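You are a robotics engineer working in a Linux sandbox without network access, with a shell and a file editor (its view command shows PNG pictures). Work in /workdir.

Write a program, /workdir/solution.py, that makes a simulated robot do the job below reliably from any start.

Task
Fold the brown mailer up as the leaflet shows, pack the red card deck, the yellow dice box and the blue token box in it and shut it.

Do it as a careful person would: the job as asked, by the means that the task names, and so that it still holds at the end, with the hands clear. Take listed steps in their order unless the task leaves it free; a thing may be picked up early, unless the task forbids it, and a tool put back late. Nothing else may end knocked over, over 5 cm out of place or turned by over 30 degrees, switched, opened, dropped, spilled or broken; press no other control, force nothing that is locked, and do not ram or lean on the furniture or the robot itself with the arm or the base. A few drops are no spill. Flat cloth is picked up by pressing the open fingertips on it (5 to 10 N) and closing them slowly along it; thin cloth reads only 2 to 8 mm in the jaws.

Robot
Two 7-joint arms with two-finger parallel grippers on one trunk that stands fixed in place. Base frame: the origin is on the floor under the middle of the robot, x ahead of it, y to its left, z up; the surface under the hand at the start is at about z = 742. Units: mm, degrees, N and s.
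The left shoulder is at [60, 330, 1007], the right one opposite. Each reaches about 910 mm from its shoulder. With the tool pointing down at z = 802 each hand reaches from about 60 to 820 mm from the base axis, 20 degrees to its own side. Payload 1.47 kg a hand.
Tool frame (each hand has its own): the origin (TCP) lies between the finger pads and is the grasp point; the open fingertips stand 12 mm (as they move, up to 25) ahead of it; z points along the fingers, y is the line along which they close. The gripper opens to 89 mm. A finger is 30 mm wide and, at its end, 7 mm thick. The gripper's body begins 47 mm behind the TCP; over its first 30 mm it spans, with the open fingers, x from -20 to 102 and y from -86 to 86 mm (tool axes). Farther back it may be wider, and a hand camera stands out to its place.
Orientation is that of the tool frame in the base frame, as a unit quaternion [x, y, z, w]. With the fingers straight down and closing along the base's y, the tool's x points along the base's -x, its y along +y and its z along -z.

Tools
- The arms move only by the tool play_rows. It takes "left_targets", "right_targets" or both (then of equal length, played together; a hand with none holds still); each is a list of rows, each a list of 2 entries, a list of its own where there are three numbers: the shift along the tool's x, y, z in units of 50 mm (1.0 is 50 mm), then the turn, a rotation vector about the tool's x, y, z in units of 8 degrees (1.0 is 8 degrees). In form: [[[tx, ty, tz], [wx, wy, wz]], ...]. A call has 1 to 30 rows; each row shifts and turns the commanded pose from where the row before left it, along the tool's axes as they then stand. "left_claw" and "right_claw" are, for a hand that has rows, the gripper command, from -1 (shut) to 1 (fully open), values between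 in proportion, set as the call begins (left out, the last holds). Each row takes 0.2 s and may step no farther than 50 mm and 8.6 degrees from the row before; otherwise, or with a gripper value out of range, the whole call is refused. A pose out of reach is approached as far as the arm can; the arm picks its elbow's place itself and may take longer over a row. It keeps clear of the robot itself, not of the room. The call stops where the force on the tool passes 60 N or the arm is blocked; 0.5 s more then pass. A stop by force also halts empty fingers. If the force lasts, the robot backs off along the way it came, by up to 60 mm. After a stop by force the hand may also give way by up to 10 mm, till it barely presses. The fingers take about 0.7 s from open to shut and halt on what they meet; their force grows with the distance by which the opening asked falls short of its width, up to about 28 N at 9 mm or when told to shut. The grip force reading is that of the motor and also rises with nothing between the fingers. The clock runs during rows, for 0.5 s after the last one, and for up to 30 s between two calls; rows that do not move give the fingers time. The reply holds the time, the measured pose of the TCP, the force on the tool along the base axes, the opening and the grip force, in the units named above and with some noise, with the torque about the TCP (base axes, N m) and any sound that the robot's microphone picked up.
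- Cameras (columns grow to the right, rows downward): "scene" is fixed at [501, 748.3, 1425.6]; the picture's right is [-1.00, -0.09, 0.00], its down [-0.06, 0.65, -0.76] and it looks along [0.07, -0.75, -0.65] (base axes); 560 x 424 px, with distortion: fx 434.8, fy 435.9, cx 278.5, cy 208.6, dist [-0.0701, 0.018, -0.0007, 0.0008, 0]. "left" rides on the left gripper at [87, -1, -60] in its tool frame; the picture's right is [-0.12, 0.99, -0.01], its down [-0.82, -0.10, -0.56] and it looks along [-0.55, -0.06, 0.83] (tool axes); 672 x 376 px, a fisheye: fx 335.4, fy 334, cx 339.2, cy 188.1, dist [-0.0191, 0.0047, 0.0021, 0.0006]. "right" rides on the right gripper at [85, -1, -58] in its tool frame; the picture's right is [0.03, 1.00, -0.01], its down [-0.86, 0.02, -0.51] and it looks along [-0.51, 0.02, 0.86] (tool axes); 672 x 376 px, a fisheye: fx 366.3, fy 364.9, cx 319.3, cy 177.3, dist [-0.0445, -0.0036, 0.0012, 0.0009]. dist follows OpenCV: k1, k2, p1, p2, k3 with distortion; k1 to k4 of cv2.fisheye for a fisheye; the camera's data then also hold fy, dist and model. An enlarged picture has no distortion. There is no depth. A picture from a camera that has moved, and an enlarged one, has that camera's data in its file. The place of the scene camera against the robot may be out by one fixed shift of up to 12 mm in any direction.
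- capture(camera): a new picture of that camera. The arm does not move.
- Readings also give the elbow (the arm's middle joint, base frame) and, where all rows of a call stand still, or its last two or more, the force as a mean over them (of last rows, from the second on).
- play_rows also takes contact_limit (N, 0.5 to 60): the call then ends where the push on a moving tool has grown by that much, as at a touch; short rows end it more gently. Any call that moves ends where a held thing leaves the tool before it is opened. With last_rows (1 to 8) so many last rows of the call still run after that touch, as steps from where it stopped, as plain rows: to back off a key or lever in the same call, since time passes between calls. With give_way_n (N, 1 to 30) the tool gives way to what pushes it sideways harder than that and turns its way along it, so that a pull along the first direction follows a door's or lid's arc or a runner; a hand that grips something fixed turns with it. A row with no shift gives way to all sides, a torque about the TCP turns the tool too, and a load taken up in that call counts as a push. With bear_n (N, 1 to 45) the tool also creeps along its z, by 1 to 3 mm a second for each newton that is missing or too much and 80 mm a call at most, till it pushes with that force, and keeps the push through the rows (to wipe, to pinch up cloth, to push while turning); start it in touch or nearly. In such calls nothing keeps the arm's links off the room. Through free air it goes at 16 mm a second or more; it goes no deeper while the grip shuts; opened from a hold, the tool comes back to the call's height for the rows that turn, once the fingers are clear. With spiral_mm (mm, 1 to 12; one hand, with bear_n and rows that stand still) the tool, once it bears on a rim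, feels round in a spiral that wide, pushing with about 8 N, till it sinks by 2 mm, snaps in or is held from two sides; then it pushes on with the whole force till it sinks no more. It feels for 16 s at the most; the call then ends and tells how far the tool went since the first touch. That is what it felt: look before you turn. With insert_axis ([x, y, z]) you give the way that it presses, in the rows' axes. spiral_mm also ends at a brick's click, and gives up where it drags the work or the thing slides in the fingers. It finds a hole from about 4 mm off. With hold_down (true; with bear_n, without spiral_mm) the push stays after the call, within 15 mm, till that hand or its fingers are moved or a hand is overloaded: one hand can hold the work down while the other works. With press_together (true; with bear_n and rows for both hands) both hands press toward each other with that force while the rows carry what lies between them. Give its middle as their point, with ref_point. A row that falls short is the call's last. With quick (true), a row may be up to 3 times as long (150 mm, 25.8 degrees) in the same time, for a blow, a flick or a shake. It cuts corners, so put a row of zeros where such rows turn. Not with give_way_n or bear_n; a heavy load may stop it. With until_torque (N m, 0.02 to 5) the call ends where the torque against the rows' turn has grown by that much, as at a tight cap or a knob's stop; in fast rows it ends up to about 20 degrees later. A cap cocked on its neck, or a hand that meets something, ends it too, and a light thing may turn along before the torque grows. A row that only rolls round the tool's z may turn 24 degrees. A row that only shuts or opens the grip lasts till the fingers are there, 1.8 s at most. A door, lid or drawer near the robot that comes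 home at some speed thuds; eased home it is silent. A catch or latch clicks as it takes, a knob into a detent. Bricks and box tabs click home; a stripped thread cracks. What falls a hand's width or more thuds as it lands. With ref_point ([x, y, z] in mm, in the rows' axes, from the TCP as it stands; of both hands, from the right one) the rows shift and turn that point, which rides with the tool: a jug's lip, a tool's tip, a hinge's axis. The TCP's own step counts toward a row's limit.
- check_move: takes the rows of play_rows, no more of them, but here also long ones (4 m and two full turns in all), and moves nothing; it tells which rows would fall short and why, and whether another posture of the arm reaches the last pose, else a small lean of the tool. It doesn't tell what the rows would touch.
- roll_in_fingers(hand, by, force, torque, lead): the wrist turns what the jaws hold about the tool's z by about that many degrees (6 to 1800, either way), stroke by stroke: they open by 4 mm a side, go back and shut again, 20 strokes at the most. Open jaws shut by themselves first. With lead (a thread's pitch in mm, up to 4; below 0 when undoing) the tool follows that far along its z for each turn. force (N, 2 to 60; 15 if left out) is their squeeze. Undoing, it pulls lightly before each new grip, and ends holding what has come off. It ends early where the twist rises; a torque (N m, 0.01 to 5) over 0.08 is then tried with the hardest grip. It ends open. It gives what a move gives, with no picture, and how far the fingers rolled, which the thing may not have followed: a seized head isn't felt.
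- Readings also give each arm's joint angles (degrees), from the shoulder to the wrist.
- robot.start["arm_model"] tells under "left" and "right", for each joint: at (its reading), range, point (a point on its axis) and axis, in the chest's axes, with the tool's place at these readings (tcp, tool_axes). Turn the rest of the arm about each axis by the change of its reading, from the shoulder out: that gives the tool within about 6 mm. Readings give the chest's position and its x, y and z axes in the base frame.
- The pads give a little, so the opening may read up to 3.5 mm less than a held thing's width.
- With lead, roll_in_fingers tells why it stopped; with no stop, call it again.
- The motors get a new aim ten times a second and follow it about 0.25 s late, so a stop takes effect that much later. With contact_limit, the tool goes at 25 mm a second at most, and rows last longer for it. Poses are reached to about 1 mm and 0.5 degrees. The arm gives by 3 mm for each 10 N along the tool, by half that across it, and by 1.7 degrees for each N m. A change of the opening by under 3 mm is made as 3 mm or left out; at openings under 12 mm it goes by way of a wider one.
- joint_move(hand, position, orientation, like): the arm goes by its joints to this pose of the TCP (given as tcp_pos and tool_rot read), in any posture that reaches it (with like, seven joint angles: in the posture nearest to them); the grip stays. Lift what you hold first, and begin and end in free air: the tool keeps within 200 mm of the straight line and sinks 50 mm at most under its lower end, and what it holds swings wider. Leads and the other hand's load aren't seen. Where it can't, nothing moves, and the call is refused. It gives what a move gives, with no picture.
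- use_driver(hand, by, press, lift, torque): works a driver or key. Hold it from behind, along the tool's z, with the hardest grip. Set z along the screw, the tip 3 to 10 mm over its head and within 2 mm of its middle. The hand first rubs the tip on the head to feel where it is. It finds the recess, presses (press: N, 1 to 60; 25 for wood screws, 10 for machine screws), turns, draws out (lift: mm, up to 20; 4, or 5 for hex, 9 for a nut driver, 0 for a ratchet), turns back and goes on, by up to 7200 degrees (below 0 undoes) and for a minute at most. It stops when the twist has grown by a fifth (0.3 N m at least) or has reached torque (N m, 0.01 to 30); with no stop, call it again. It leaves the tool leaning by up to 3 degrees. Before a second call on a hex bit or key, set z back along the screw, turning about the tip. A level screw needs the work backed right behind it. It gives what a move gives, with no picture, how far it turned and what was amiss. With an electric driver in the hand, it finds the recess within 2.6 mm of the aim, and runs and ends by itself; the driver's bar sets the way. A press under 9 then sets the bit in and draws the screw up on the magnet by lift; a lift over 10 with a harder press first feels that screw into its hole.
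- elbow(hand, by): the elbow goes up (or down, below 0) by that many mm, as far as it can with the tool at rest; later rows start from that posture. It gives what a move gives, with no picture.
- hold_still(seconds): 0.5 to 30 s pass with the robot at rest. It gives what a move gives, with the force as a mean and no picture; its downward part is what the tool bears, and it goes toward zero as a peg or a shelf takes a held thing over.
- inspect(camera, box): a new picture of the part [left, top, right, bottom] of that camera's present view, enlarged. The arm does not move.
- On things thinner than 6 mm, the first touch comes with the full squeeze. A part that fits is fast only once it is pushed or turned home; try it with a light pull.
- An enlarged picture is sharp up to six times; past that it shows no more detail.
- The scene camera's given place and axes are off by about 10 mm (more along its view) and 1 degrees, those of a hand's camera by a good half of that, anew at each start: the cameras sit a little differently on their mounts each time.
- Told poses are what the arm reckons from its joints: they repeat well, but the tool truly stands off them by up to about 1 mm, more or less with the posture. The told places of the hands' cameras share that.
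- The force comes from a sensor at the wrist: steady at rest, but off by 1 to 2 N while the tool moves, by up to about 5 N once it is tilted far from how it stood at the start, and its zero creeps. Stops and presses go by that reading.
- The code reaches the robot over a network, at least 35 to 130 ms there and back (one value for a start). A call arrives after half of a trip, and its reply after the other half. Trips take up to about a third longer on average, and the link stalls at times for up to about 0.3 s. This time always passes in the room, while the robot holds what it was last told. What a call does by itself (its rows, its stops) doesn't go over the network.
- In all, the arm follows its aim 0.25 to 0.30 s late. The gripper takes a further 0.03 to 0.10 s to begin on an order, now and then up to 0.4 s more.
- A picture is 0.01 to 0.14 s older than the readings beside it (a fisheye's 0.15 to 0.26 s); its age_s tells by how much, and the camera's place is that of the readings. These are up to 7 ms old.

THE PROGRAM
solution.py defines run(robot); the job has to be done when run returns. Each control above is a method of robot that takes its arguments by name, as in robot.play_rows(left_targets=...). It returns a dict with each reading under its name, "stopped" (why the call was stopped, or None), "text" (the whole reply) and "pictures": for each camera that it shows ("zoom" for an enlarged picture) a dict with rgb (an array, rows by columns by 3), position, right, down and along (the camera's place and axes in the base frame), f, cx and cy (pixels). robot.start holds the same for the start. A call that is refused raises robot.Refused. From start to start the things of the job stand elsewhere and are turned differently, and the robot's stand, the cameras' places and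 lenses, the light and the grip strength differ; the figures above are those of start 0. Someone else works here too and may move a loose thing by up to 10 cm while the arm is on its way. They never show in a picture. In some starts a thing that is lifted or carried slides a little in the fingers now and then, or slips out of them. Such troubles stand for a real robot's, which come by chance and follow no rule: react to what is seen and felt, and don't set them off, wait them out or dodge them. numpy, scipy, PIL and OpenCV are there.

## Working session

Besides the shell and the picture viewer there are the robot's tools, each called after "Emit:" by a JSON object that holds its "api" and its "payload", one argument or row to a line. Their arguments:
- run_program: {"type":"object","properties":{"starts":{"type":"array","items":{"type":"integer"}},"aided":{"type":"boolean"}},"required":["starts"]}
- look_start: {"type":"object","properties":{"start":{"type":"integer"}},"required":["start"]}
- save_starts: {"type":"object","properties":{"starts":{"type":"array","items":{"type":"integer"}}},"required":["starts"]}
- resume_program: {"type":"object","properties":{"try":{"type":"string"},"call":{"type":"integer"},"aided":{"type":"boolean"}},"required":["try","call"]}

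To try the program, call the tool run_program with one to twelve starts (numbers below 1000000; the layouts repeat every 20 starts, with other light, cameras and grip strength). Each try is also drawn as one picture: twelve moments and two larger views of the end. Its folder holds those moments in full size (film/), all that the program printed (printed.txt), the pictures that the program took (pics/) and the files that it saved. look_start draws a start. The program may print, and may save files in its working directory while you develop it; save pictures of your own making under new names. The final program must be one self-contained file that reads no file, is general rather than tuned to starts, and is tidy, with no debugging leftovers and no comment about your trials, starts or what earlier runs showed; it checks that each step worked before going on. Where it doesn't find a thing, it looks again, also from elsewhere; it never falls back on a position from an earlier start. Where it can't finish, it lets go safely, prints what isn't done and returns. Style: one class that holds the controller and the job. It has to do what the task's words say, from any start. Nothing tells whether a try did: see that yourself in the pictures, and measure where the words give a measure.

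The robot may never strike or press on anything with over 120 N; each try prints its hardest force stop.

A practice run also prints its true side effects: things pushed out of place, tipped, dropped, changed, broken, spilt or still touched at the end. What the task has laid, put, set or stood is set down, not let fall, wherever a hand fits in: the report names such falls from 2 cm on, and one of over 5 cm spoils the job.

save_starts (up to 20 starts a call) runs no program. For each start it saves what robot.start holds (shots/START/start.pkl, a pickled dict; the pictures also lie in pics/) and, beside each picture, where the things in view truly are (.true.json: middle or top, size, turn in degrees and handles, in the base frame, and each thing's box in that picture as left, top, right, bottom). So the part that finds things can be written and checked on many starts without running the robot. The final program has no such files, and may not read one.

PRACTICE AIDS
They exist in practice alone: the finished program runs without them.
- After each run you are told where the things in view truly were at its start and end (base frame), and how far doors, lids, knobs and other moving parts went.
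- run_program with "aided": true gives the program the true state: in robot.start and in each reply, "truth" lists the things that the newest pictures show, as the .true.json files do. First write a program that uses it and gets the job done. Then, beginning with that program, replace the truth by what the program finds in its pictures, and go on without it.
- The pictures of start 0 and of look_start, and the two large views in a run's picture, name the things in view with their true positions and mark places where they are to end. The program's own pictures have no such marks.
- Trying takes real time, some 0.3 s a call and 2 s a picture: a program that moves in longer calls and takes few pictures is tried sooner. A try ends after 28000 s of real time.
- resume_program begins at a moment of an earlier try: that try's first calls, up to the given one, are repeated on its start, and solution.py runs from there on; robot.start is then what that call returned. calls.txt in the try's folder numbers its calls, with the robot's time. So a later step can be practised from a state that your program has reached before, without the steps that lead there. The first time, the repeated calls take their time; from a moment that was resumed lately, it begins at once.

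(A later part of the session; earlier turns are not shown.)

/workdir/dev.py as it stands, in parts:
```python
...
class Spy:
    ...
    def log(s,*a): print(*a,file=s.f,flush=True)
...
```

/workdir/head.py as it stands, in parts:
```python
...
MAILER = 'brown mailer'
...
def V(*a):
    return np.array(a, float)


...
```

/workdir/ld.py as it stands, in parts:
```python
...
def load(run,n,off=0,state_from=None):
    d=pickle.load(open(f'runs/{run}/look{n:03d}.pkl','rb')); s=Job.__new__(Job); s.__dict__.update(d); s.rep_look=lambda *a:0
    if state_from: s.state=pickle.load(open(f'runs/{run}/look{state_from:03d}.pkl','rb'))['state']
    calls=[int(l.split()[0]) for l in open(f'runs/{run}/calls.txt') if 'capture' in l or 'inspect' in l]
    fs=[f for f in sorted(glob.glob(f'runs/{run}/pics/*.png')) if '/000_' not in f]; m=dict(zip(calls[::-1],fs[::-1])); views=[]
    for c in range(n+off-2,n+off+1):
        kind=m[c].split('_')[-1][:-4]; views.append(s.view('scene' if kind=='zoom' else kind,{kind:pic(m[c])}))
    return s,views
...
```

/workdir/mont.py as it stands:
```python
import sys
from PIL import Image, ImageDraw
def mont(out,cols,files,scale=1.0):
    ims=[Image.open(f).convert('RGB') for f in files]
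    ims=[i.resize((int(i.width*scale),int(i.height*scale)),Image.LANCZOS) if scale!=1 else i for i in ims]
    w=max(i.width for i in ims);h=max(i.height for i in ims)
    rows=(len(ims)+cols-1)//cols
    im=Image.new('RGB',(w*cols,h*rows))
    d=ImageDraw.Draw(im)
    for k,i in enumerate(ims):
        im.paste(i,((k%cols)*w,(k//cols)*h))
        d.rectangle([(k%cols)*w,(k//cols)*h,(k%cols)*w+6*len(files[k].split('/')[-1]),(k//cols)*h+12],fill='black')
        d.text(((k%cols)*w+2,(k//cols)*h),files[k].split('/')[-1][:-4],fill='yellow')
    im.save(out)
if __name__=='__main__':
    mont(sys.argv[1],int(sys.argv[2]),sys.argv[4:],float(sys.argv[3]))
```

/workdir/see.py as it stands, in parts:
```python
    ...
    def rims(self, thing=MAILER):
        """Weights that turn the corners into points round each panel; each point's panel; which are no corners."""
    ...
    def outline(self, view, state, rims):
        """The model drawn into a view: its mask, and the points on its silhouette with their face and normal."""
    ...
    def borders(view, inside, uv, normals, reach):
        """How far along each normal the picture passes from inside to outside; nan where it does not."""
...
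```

```bash
cd /workdir; python3 sm.py 066 150
```

```text
##### runs/066_start29
9 [404 584s] grasp r:[ -23.4 -388.3 4.6] f[-0.3 -0.1 0.4] o37 LIW=95 LWT=84 RIW=93 RWT=87 M=[ 0.6 -1. 1.3] -0 t0
last [544 788s] LOOK 1.00 [488.9 -48. 0.1] err[-1.1 1. 0.1] L=82(88) LWT=90(85) LIW=90(95) LLW=90(94) RWT=90(87) RIW=90(93) RLW=90(95) | slides 1 drags 1
##### runs/066_start32
13 [492 757s] 87 l:[-35. 55.6 90.5] f[-0.9 0.5 3.4] o56 r:[ -2.6 -96.2 73.3] f[ 0.2 0.2 21. ] o0 LLW=97 LWT=86 L=86 RIW=95 RLW=95 RWT=85 TF=48 M=[14.3 -2
13 [494 763s] pressed l:[-35.2 55.5 88.3] f[-2.4 3.7 14.9] o56 r:[ -2.6 -96.2 73.3] f[ 0.4 0.3 20.6] o0 LLW=97 LWT=86 L=87 RIW=95 RLW=95 RWT=85 TF=35 M=[
13 [496 766s] flush True l:[-35. 54.8 89.9] f[-1.1 0.2 1.5] o56 LLW=97 LWT=86 L=87 RIW=95 RLW=95 RWT=85 TF=40 M=[14.3 -2.6 1.6] -5 t0
13 [514 795s] 87 l:[-33.5 55.1 90.2] f[-0.9 -0.1 3.1] o56 r:[ -1.5 -95.1 73.5] f[ 0.4 0.4 21.4] o0 LLW=97 LWT=86 L=86 RIW=95 RLW=95 RWT=85 TF=48 M=[14.2 
13 [516 801s] pressed l:[-33.8 55.3 88.4] f[-2.7 3.7 15.2] o56 r:[ -1.5 -95.1 73.6] f[ 0.6 0.5 20.9] o0 LLW=97 LWT=86 L=87 RIW=95 RLW=95 RWT=85 TF=35 M=[
13 [518 804s] flush True l:[-35.5 55.6 90.3] f[-0.7 -1. 2. ] o56 LLW=97 LWT=86 L=86 RIW=95 RLW=95 RWT=85 TF=40 M=[14.2 -3.7 1.6] -6 t0
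13  raise RuntimeError('the lid does not stay shut')
13 RuntimeError: the lid does not stay shut
13 [526 814s] RETRY l:[-132.4 193.3 320.3] f[-0.9 -0.6 0.1] o0 r:[ -56.9 -220.4 320.2] f[-0.2 0.4 0.4] o0 LLW=97 LWT=86 L=54 RIW=95 RLW=95 RWT=85 TF=40 M
13 [540 835s] 87 l:[-34.2 55.6 90.6] f[-0.6 -1. 2.8] o56 r:[ -1.1 -96.2 73.4] f[-0. 0.2 20.5] o0 LLW=97 LWT=86 L=86 RIW=95 RLW=95 RWT=85 TF=49 M=[14.6 -2
13 [542 841s] pressed l:[-34.4 55.7 88.4] f[-3.6 3. 15. ] o56 r:[ -1. -96.2 73.2] f[-0.7 -1.5 23.3] o0 LLW=97 LWT=86 L=87 RIW=95 RLW=95 RWT=85 TF=35 M=[1
13 [544 845s] flush False l:[-34.4 54.8 90.1] f[-0.9 -0.5 1.6] o56 LLW=97 LWT=86 L=87 RIW=95 RLW=95 RWT=85 TF=40 M=[15.5 -2.6 1.6] -6 t0
13 [546 851s] pressed l:[-34.7 54.7 87.8] f[-6.3 6.3 25.1] o56 r:[ -1.1 -96.2 73.3] f[ 0. -1.1 20.7] o0 LLW=97 LWT=86 L=88 RIW=95 RLW=95 RWT=85 TF=28 M=[
13 [548 854s] flush True l:[-34.2 55. 90.2] f[-1.6 -1. 1.4] o56 LLW=97 LWT=86 L=86 RIW=95 RLW=95 RWT=85 TF=40 M=[15.5 -2.6 1.6] -6 t0
13 [566 883s] 87 l:[-35. 55.3 90.6] f[-0.7 -0.7 2.8] o56 r:[ -0.8 -94.4 73.6] f[ 0.2 0.7 22.3] o0 LLW=97 LWT=86 L=86 RIW=95 RLW=95 RWT=85 TF=50 M=[12.5 -
13 [568 890s] pressed l:[-34.9 55.4 88.4] f[-4.2 2.7 15.8] o56 r:[ -1. -94.5 73.6] f[ 0.6 0.8 21.8] o0 LLW=97 LWT=86 L=87 RIW=95 RLW=95 RWT=85 TF=35 M=[1
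13 [570 893s] flush True l:[-35.5 54.4 89.8] f[-2.1 -1.2 2. ] o56 LLW=97 LWT=86 L=87 RIW=95 RLW=95 RWT=85 TF=40 M=[12.5 -1.9 1.6] -5 t0
13 [597 946s] 87 l:[-34.1 55.6 89.6] f[-1.5 -0.8 3.2] o56 r:[ -1.6 -93.6 73.5] f[ 0.2 0.5 21.6] o0 LLW=97 LWT=86 L=87 RIW=95 RLW=95 RWT=85 TF=42 M=[8. 0.
13  raise RuntimeError('the lid does not stay shut')
13 RuntimeError: the lid does not stay shut
13 [609 964s] RETRY l:[-164.8 166.5 319.6] f[-0.9 -1.7 0.4] o0 r:[ -10.7 -224. 319.9] f[-0.1 0.6 -0.2] o0 LLW=97 LWT=86 L=54 RIW=95 RLW=95 RWT=85 TF=36 M
13 [621 976s] pinched l:[-55. 9.8 46.6] f[-0.9 -1.1 0.6] o0 LLW=97 LWT=86 L=77 RIW=95 RLW=95 RWT=85 TF=52 M=[ 53.2 -16.6 1.6] -8 t0
13 [639 997s] pinched l:[-54.9 10.5 46.7] f[-0.5 -1. 0.8] o0 LLW=97 LWT=86 L=77 RIW=95 RLW=95 RWT=85 TF=52 M=[ 52. -18.1 1.6] -8 t0
13  raise RuntimeError('the front wall could not be taken hold of')
13 RuntimeError: the front wall could not be taken hold of
13 [647 1006s] RETRY l:[-159.3 25.2 134. ] f[-0.3 -1.3 0.1] o20 r:[ -4. -212.6 319.9] f[-0.4 0.4 -0.4] o0 LLW=97 LWT=86 L=54 RIW=95 RLW=95 RWT=85 TF=45 M
13 Refused: it found no way there; nothing moved
13 [663 1026s] RETRY l:[-215.2 96. 319.8] f[-0.2 -1.3 0.3] o0 r:[ -3.9 -94.3 73.3] f[-3.4 -3.9 22.2] o0 LLW=97 LWT=86 L=54 RIW=95 RLW=95 RWT=85 TF=45 M=[
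13 [666 1035s] TROUBLE it found no way there; nothing moved l:[-214.9 96.3 319.6] f[-0.2 -0.7 0.4] o0 r:[ -4.5 -149.2 270.1] f[-1.4 0.5 -0.2] o0 LLW=97 L
last [ -25. 24. 71.5 82.3 -22.7 89.7 -120.9] [-133.1 31.5 132.5 143.3 35.8 30. 8.8] | slides 0 drags 1
##### runs/066_start33
last [679 981s] LOOK 1.00 [487.2 1. 0.7] err[ 0.2 -0. 0.7] LWT=90(86) LIW=90(93) LLW=90(94) RWT=90(87) RIW=90(93) RLW=90(95) | slides 14 drags 1
##### runs/066_start34
8 [333 522s] grasp l:[183.5 299.8 1.8] f[-0.1 -0.3 0.7] o59 LIW=93 LWT=86 L=-8 RWT=86 M=[-0.5 1. 0.9] -1 t0
last [499 768s] LOOK 1.00 [486.1 93.5 2.4] err[ 0.1 -0.5 0.4] L=82(88) LWT=90(86) LIW=90(93) LLW=90(94) RWT=90(86) RIW=90(94) RLW=90(94) | slides 0 drags 1
##### runs/066_start36
6 [317 502s] b154 r:[ -5.1 -83.4 20.2] f[-0.3 0.1 -0.4] o40 RIW=103 RWT=72 M=[ 2.4 -1.4 4. ] 1 t1
last [522 786s] LOOK 1.00 [490.6 -70.4 -0.4] err[-1.4 -1.4 -0.4] L=86(88) LLW=90(94) RWT=90(87) RLW=90(93) | slides 2 drags 1
##### runs/066_start40
last [516 815s] LOOK 1.00 [488.9 0.8 0. ] err[-0.1 -0.2 0. ] LLW=90(94) RWT=90(85) RIW=90(94) RLW=90(95) | slides 2 drags 1
##### runs/066_start41
1  # 66 ['stopped (right hand): the force on the tool passed its limit at 60 N (the readings are from after th']
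1 [67 103s] far l:[ 7. 27.8 26.6] f[-1.4 2.8 5.8] o0 r:[ 42.6 -46.4 3.3] f[ 0.6 -0.9 2.6] o0 FW=158 LFE=-68 RFE=-68 M=[12.2 -0.2 1.3] -3 t0
2  # 109 ['heard: thud']
2 [115 164s] LOOK 0.00 [482.3 133.8 83.8] err[ 94.3 238.8 52.8] BW=24 LFE=-37 RFE=-36
2  raise RuntimeError('the mailer is not where it was to be held')
2 RuntimeError: the mailer is not where it was to be held
2 [115 164s] RETRY l:[249.9 56.7 91.3] f[1.5 1.7 0.4] o0 r:[ 14.1 -219.8 0.3] f[-8.5 -1.1 21.7] o0 M=[ -80.2 -5.8 -656.7] 25 t164
2 [127 191s] LOOK 0.00 [ 107.3 -271.2 -150.2] err[-280.7 -166.2 -181.2] BW=24 LFE=-37 RFE=-36
2 [131 198s] LOOK 0.00 [ 107.3 -271.2 -150.2] err[-280.7 -166.2 -181.2] BW=24 LFE=-37 RFE=-36
2 [131 198s] TROUBLE the mailer is not to be seen l:[-35.2 214.7 319.5] f[0.3 0.3 0.9] o0 r:[ -78.1 -203. 320.3] f[-0.2 0. 0.1] o0 M=[ -80.2 -5.8 -655.7
last [ -80.3 27.8 125.8 112.6 -22.3 84.6 -114.9] [-117.8 36.6 138.8 121.8 -23.2 87.6 -137.6] | slides 0 drags 1
##### runs/066_start43
1 [37 54s] LOOK 0.32 [ 551.5 -157.4 -10.4] err[-1.5 0.6 -0.4] BW=-54
1 [41 56s] LOOK 0.32 [ 551.5 -157.4 -10.4] err[-1.5 0.6 -0.4] BW=-54
1  raise RuntimeError('the mailer is not to be seen')
1 RuntimeError: the mailer is not to be seen
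1 [41 56s] RETRY l:[-124.3 198.1 321.1] f[0.1 0.3 0.2] o0 r:[ -53.6 -205.4 320.1] f[ 0.3 0. -0.4] o0 M=[ 1.3 -0.3 1.5] 0 t0
1 [45 59s] LOOK 0.32 [ 551.5 -157.4 -10.4] err[-1.5 0.6 -0.4] BW=-54
1 [49 62s] LOOK 0.32 [ 551.5 -157.4 -10.4] err[-1.5 0.6 -0.4] BW=-54
1 [49 62s] TROUBLE the mailer is not to be seen l:[-124.3 198.1 321.1] f[0.1 0.3 0.2] o0 r:[ -53.6 -205.4 320.1] f[ 0.4 0.1 -0.5] o0 M=[ 1.3 -0.3 1.5] 0
last [ -43.7 23.5 93.7 94.2 -23.2 87.5 -114.4] [-111.5 30.8 125.9 111.4 -24.6 87.9 -146.2] | slides 0 drags 0
##### runs/066_start44
2  raise RuntimeError('the mailer is not where it was to be held')
2 RuntimeError: the mailer is not where it was to be held
2 [128 184s] RETRY l:[ 356. -188.9 94.4] f[-0.6 2. -2.3] o0 r:[ 1.8 -210. 1.7] f[-8.1 1.3 22.1] o0 BW=23 FW=94 LFE=-43 RFE=-43 M=[-0.8 1.6 0.5] 1 t1
2 [140 212s] LOOK 0.64 [336.8 80.9 44.7] err[ 1.8 -1.1 -0.3] FW=98(94) BW=16(23) L=-6(-0) TF=7(1) LOW=-6 LLW=-9(1) LFE=-43 LBE=-4(0) ROW=6(-2) RWT=5(0) 
2 [144 217s] LOOK 0.65 [336.8 80.8 44.7] err[ 1.8 -1.2 -0.3] FW=98(94) BW=15(23) L=-4(-0) TF=10(1) LOW=-7 LLW=-11(1) LFE=-42 LBE=-4(0) ROW=7(-2) RWT=5(0
2 [150 225s] LOOK 0.64 [336.3 83.5 44. ] err[ 1.3 1.5 -1. ] FW=98(94) BW=15(23) L=-4 TF=11 LOW=-4(0) LLW=-9 LFE=-42 LBE=-10 ROW=6(-2) RWT=6(0) RIW=4(0) 
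2 [153 234s] pinched r:[-61.1 -35.9 46.3] f[ 0.3 0.1 -0. ] o3 BW=23 FW=82 LFE=-43 LOW=4 LWT=2 RFE=-43 ROW=-2 M=[0.1 0.5 5.5] -1 t9
2 [158 238s] LOOK 0.81 [466.3 142.1 5. ] err[4.3 0.1 0. ] BW=22 L=-4 TF=8 LOW=0(4) LLW=-10 LFE=-42 LBE=-4(2) ROW=6(-1) RWT=6(0) RIW=4(0) RLW=16 RFE=-44 
2 [170 256s] LOOK 0.71 [457.5 150.7 6.8] err[-4.5 7.7 2.8] FW=92(87) BW=16 L=2(-2) TF=7(1) LLW=-10(0) LFE=-42 LBE=-4 RLW=14 RFE=-44 RBE=20(1)
last [550 853s] LOOK 0.99 [489. 107.8 0.2] err[2. 0.8 0.2] L=92(88) TF=85(91) LWT=90(86) LIW=90(93) LLW=90(94) RWT=90(87) RLW=90(95) | slides 1 drags 1
##### runs/066_start45
6 [289 491s] b154 l:[-6. 95.7 20.2] f[-0.3 0.1 0.1] o35 LIW=105 LWT=70 RIW=94 RWT=85 M=[0.1 0.6 1.9] -0 t0
last [496 790s] LOOK 1.00 [489.9 109.8 -0.3] err[-0.1 -0.2 -0.3] L=91(88) LWT=90(87) LLW=90(94) RWT=90(85) RIW=90(94) RLW=90(93) | slides 0 drags 1
##### runs/066_start46
last [555 809s] LOOK 1.00 [512.1 -72.4 -0.2] err[ 1.1 1.6 -0.2] LWT=90(87) LLW=90(93) RWT=90(87) RLW=90(94) | slides 5 drags 1
##### runs/066_start47
last [535 759s] LOOK 1.00 [490.9 96.5 -1.1] err[-0.1 -0.5 -0.1] LWT=90(81) LIW=90(98) LLW=90(95) RWT=90(86) RIW=90(93) RLW=90(94) | slides 3 drags 1
```

```bash
cd /workdir && head -5 runs/066_start43/log.txt | cut -c1-160; cat > ov.py <<'E'
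"""ov.py run lookN [state_from]: overlay of masks and outline"""
from ld import *
import mont
run,n=sys.argv[1],int(sys.argv[2])
s,views=load(run,n,state_from=int(sys.argv[3]) if len(sys.argv)>3 else None); ims=[]
print({k:(v*100).round() for k,v in s.grey.items()})
for c in('scene','left','right'): print(c,V(*[s.state[c,i] for i in(0,1,2,3,4,5,'halo')]))
for v in views:
    kind='zoom' if v['camera']=='scene' else v['camera']
    mask,pts,faces,uv,nn=s.outline(v,s.state,s.rims()); miss=s.borders(v,v[MAILER],uv,nn,3)
    r=-np.diff(np.log(v['smooth']))-s.grey[kind]; m=(cv2.erode(mask,np.ones((9,9)))*v['free'])>0
    hue=np.degrees(np.arctan2(r[...,1],r[...,0]))[m]; st=np.hypot(r[...,1],r[...,0])[m]
    print(kind,len(pts),np.mean(np.abs(np.nan_to_num(miss,nan=9))<2.5).round(2),np.percentile(hue,[10,50,90]),100*np.percentile(st,[10,50,90]))
    im=v['rgb'].copy(); Image.fromarray(im).save(f'v/{kind}0.png'); im[v[MAILER]>0]=im[v[MAILER]>0]//2+np.uint8([0,100,0]); im[v['free']<1]//=2
    for p,x in zip(uv,miss): cv2.circle(im,(int(p[0]),int(p[1])),1,(255,0,0) if not abs(x)<2.5 else (0,0,255),-1)
    Image.fromarray(im).save(f'v/{kind}.png'); ims.append(f'v/{kind}.png')
mont.mont('m.png',3,[i.replace('.png','0.png') for i in ims]+ims,0.6)
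E
ls runs/066_start43/*.pkl; python3 ov.py 066_start43 37 33
```

```text
== 0 finding the mailer after call 0
   # 28 ['stopped in row 13 (right hand): the force on the tool changed by as much as was asked; the commanded']
[33 50s] LOOK 0.98 [ 551.7 -157.5  -10.4] err[-1.3  0.5 -0.4]
dims [188.9 113.1  69.7 741.5] [458.   -8.2]
== 1 raising the front wall after call 33
runs/066_start43/look033.pkl
runs/066_start43/look037.pkl
runs/066_start43/look041.pkl
runs/066_start43/look045.pkl
runs/066_start43/look049.pkl
runs/066_start43/step1.pkl
{'scene': array([7., 3.], dtype=float32), 'left': array([ 8., -5.], dtype=float32), 'right': array([ 3., -3.], dtype=float32), 'zoom': array([6., 1.], dtype=float32)}
scene [  0.    0.    0.  -21.  -10.5   0.    0. ]
left [-0.9  0.7 -2.  -0.1 -0.2  0.   0.2]
right [-3.4 -2.7  1.7  0.2 -0.   0.3  0.1]
left 211 0.99 [63.5 65.3 67. ] [33.2 34.6 36. ]
right 228 0.99 [64.7 66.6 68.2] [36.2 38.2 40. ]
zoom 219 0.0 [-3.  54.  94.2] [0.4 0.9 1.4]
```

View /workdir/m.png

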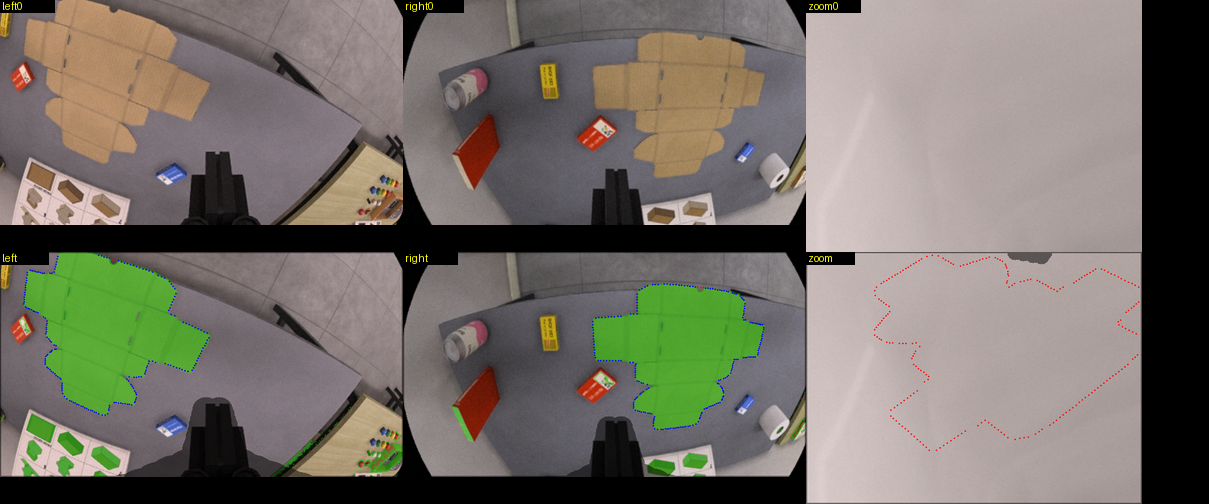

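```bash
cd /workdir && python3 - <<'E'
import pickle,glob,numpy as np
np.set_printoptions(precision=1,suppress=True)
for f in sorted(glob.glob('runs/06[46]_*/step1.pkl')):
    d=pickle.load(open(f,'rb')); print(f[5:16],np.array([d['state']['scene',i] for i in(0,1,2,3,4,5,'halo')]),np.array(d['scene']['position']))
E
python3 mont.py m.png 4 0.5 runs/066_start43/pics/000_scene.png $(ls runs/066_start43/pics/*zoom.png | head -7)
```

```text
064_start22 [ 0.7  5.  -0.8  0.5 -0.2 -0.1  0.2] [ 339.7  611.8 1454.2]
064_start28 [12.3  8.6  2.2 -0.3 -0.  -0.5  0.3] [ 607.1  532.6 1552.4]
064_start29 [ 4.3  1.9 29.5  0.6  0.4 -0.5  0.2] [ 644.6 -526.3 1571.6]
064_start30 [ 5.1  5.9 -4.1  0.4  0.4 -0.2  0.3] [ 649.3  872.  1759.2]
064_start31 [6.2 3.5 9.7 0.4 0.8 0.1 0. ] [ 543.8  520.  1554.9]
064_start32 [-0.9 11.4 -7.3  0.4 -0.1  0.3 -0. ] [ 423.8  720.5 1389. ]
064_start35 [-8.4 15.8  0.4  0.5  0.1  0.4 -0. ] [ 334.4  821.2 1681.2]
064_start37 [-2.2 12.5 -7.2 -0.3 -0.6 -0.   0.1] [ 456.8  778.5 1512.3]
064_start38 [-4.4 12.  -2.7  0.9  0.1 -0.6  0.1] [ 447.2 -490.7 1543.5]
064_start39 [ 6.1  4.8  5.2  0.2 -0.6  0.6  0.2] [ 217.8 1100.  1824.7]
066_start29 [ 3.4  1.7 28.2  0.6  0.5 -0.4  0.2] [ 644.6 -526.3 1571.6]
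066_start32 [-0.7 11.1 -6.3  0.4 -0.1  0.3 -0. ] [ 423.8  720.5 1389. ]
066_start33 [ 2.1  6.8 -2.2 -1.3  0.5 -0.   0.2] [   1.6  626.4 1447.7]
066_start34 [-5.5  2.8 13.8  1.4  0.4  0.8  0.2] [ 585.9  690.  1506.4]
066_start36 [ 3.6 17.6  1.2 -0.1  0.8  0.1  0.1] [ 395.7 1660.  2021.4]
066_start40 [-4.6  2.1 -2.  -0.5 -0.4 -0.3  0.2] [  69.4 1212.2 1917. ]
066_start41 [ 3.9 13.2 13.8 -0.6 -0.5 -1.7  0.2] [ 471.8  503.  1533.8]
066_start43 [  0.    0.    0.  -21.  -10.5   0.    0. ] [ 288.9  420.6 1331.4]
066_start44 [ 5.2 15.8 -3.7  0.1  0.2  0.6  0.2] [ 388.3  738.7 1434.2]
066_start45 [-5.8  2.6  1.4 -0.5 -0.4 -0.   0. ] [ 239.7  767.1 1419.9]
066_start46 [ 3.  -2.5 -5.2  0.1 -0.1 -0.5  0.4] [ 681.9  285.8 1549.4]
066_start47 [ 0.1 21.  10.5 -0.1 -0.  -0.5  0.3] [ 469.4  695.9 1498.2]
```

View /workdir/m.png

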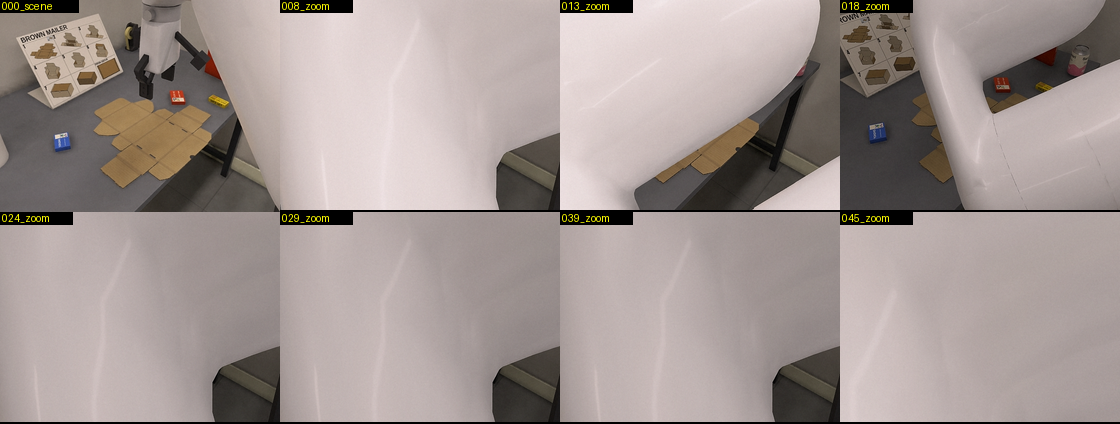

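```bash
cd /workdir && grep dims runs/066_start4[14]/log.txt; ./lg 066_start41 2 3 | cut -c1-200 | sed -n '4,13p'; sed -n '104,111p' runs/066_start41/calls.txt | cut -c1-120;  ./lg 066_start44 2 3 | cut -c1-200 | sed -n '5,12p'; grep -h -A1 "\] 66 " runs/06[146]_*/log.txt | grep -v "^--" | sed 's/.*\] 66.*M=/66 M=/; s/.*LOOK/LOOK/' | cut -c1-75 | paste - - | head -40
```

```text
runs/066_start41/log.txt:dims [195.3 109.3  73.6 730.7] [422.   3.]
runs/066_start44/log.txt:dims [181.5 122.5  68.4 742.5] [406.   -0.2]
[85 122s] LOOK 1.00 [519.8 -84.4 -0.3] err[-0.2 0.6 -0.3] LFE=-38 RFE=-37
[88 128s] pinched r:[-54.4 -42.8 51.6] f[-0.1 -0.1 0.4] o3 LFE=-37 RFE=-37 M=[-0.8 -0.6 1.3] 0 t0
[93 131s] LOOK 0.98 [478.7 -86.3 6.9] err[-0.3 0.7 -0.1] LFE=-38 RFE=-37
[95 136s] tilted r:[-53.3 -55.3 94.1] f[-0.1 0.2 0.3] o3 FW=86 LFE=-37 RFE=-37 ROW=4 RWT=2 M=[0.3 0.2 52.3] 0 t15
[105 149s] LOOK 0.99 [467.3 -91.2 5.8] err[-1.7 -0.2 -0.2] BW=8 L=4 LFE=-37 RFE=-36
[105 149s] pinned r:[14.6 -24.3 6.7] f[-4.6 -2.4 21.9] o0 BW=7 LFE=-37 L=6 RFE=-37 M=[1.8 0. 1.3] 0 t0
[106 154s] 66 l:[155.9 56.2 189.8] f[2.1 1.6 1.1] o0 BW=62 L=10 RFE=-37 TF=2 M=[4.7 -0.3 1.3] -2 t0
 # 109 ['heard: thud']
[115 164s] LOOK 0.00 [482.3 133.8 83.8] err[94.3 238.8 52.8] BW=24 LFE=-37 RFE=-36
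d(newtons)
104 148.8 s capture
105 149.0 s inspect
106 154.1 s play_rows
107 155.7 s play_rows
108 157.1 s play_rows
109 159.4 s joint_move
110 161.2 s play_rows
111 163.1 s play_rows
[101 148s] pinched r:[-61.6 -34.8 46.8] f[0.2 -0.1 0.1] o3 LFE=-43 RFE=-44 M=[0.5 -0.5 1.5] 0 t0
[106 151s] LOOK 0.99 [463.8 139.2 4.5] err[1.8 0.2 -0.5] LFE=-44 RWT=3(0) RFE=-43
[108 156s] tilted r:[-63.8 -45.7 91.6] f[-0.2 0.2 -0.2] o3 FW=85 LFE=-43 RFE=-44 ROW=4 RWT=2 M=[-2.7 1.1 51.5] 1 t15
[118 168s] LOOK 0.96 [458.4 137.9 4.3] err[1.4 -0.1 0.3] FW=95 BW=7 L=7 LFE=-44 RFE=-43
[118 168s] pinned r:[7.8 -26.8 6.5] f[-5.2 -6.6 21.4] o0 BW=8 FW=94 L=6 RFE=-44 M=[-1.3 0.2 0.5] -0 t0
[119 174s] 66 l:[166.8 50.6 197. ] f[-0.9 1.8 -1.8] o0 BW=59 FW=94 L=11 RFE=-44 TF=2 M=[-0.3 0.1 0.5] -0 t0
[128 184s] LOOK 0.81 [335.7 80.5 46.5] err[1.7 -0.5 -0.5] FW=95 BW=22 TF=3 LFE=-44 LBE=-3 RFE=-45
d(newtons)
66 M=[ 1.2 -0.5  1.1] 0 t0	LOOK 0.91 [444.   89.2   5.5] err[-1.   0.2  0.5] FW=94 BW=31 L=3 LFE=-42 R
66 M=[0.6 0.7 0.9] 0 t0	LOOK 0.85 [ 444.8 -130.2    4.9] err[-0.2 -0.2 -0.1] FW=97 BW=31 L=3 LFE=-4
66 M=[ 2.2 -1.7  1.3] -1 t0	LOOK 0.91 [ 439.1 -178.3    3.1] err[-0.9 -0.3  0.1] FW=95 BW=31 L=3 LFE=-4
66 M=[3.1 0.6 1.5] -1 t0	LOOK 0.90 [441.8  -4.2   9.7] err[-0.2 -0.2 -0.3] FW=96 BW=31 LFE=-44 RFE=-
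66 M=[4.9 0.5 1.5] -2 t0	LOOK 0.82 [467.5 -94.6   3.3] err[-0.5  0.4  0.3] BW=31 L=4 LFE=-36 RFE=-38
66 M=[0.7 1.9 1.8] -1 t0	LOOK 0.84 [ 478.4 -166.6    7.1] err[ 0.4 -0.6  0.1] FW=94 BW=31 L=3 LFE=-4
66 M=[1.3 1.6 1. ] -1 t0	LOOK 0.78 [451.3 133.6   3.9] err[-0.7 -0.4 -0.1] FW=93 BW=30 TF=3 LFE=-44 
66 M=[0.7 0.3 1.1] -1 t0	LOOK 0.90 [447.2 116.4   5.3] err[ 0.2 -1.6  0.3] FW=93 BW=30 L=4 TF=-2(2) 
66 M=[1.5 0.3 1.7] 0 t0	LOOK 0.90 [ 445.1 -173.7    4.7] err[-0.9 -0.7 -0.3] FW=94 BW=31 L=3 TF=3 L
66 M=[ 0.1 -0.   1.1] -1 t0	LOOK 0.93 [439.   95.    3.3] err[1.  0.  0.3] FW=96 BW=29 TF=3 LFE=-44 RFE
66 M=[5.2 1.9 0. ] -2 t0	LOOK 0.88 [440.2  56.7   9.7] err[-1.8 -0.3 -0.3] FW=96 BW=31 L=3 TF=3 LFE=
66 M=[2.4 0.9 2. ] -1 t0	LOOK 0.94 [442.2 -42.3   2.8] err[ 0.2 -0.3 -0.2] FW=95 BW=31 TF=3 LFE=-43 
66 M=[3.4 0.6 1.3] -2 t0	LOOK 0.92 [438.1 -54.    4.3] err[-0.9  0.   0.3] BW=31 L=3 LFE=-36 RFE=-36
66 M=[ 0.7 -0.2  1.2] -0 t0	LOOK 0.91 [442.9 -60.2   5.3] err[-0.1 -0.2  0.3] FW=95 BW=31 L=4 LFE=-44 R
66 M=[2.9 1.4 2. ] -1 t0	LOOK 0.91 [496.3 -27.5   9.9] err[-0.7 -0.5 -0.1] FW=94 BW=31 L=3 LFE=-44 R
66 M=[0.4 0.2 1.1] -0 t0	LOOK 0.91 [ 445.1 -141.4    4.1] err[ 0.1 -0.4  0.1] BW=32 TF=3 LFE=-43 RFE
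66 M=[2.3 2.1 1.3] -1 t0	LOOK 0.89 [507.6 132.2  12.7] err[-0.4 -0.8 -0.3] FW=94 BW=32 LFE=-43 RIW=-
66 M=[4.  1.6 1.3] -1 t0	LOOK 0.94 [489.6 101.    7.5] err[-1.4 -0.  -0.5] BW=32 TF=3 LFE=-36 RFE=-3
66 M=[1.6 0.8 1. ] -1 t0	LOOK 0.95 [ 441.1 -178.4    2.1] err[0.1 0.6 0.1] FW=97 BW=31 TF=4 LFE=-43 
66 M=[2.7 0.1 1.3] -1 t0	LOOK 0.92 [438.1 -52.2   4.8] err[-0.9 -0.2 -0.2] FW=95 BW=31 L=3 LFE=-43 R
66 M=[2.4 1.4 1.6] -2 t0	LOOK 0.84 [432.8 -56.1   0.6] err[-1.2 -1.1  0.6] FW=96 BW=31 LFE=-43 RFE=-
66 M=[1.9 0.8 1.5] -1 t0	LOOK 0.88 [440.   -1.5   3.2] err[-0.  -0.5  0.2] FW=95 BW=32 LFE=-45 RFE=-
66 M=[1.7 0.3 0.9] -1 t0	LOOK 0.91 [445.2  90.4   4.9] err[ 0.2  1.4 -0.1] FW=93 BW=32 L=3 TF=-1(2) 
66 M=[ 2.9 -1.2  1. ] -0 t0	LOOK 0.72 [ 443.6 -130.3    4.4] err[0.6 1.7 0.4] FW=96 BW=34 L=4 TF=-2(2) 
66 M=[0.3 1.  1.4] -1 t0	LOOK 0.92 [445.6  -2.3  11.1] err[ 0.6 -0.3  0.1] FW=94 BW=31 LFE=-44 RFE=-
66 M=[ 4.7 -0.3  1.3] -2 t0	   # 109 ['heard: thud']
66 M=[-0.3  0.1  0.5] -0 t0	LOOK 0.81 [335.7  80.5  46.5] err[ 1.7 -0.5 -0.5] FW=95 BW=22 TF=3 LFE=-44 
66 M=[ 6.7 -7.5  0.5] -4 t0	LOOK 0.75 [465.4 141.4   2.7] err[ 1.4 -1.6 -0.3] BW=26(30) L=4(1) TF=9(2) 
66 M=[0.4 0.8 0.9] -0 t0	LOOK 0.88 [445.9 117.1   4.8] err[-0.1 -0.9 -0.2] BW=31 L=3 LFE=-44 RFE=-45
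66 M=[-0.8 -0.9  1.7] -0 t0	LOOK 0.93 [ 443.8 -174.8    5.2] err[-0.2  0.2  0.2] FW=95 BW=30 L=3 LFE=-4
66 M=[3.3 1.4 1.1] -1 t0	LOOK 0.91 [439.1  97.1   1.4] err[0.1 0.1 0.4] FW=93 BW=31 TF=3 LFE=-43 RFE
```

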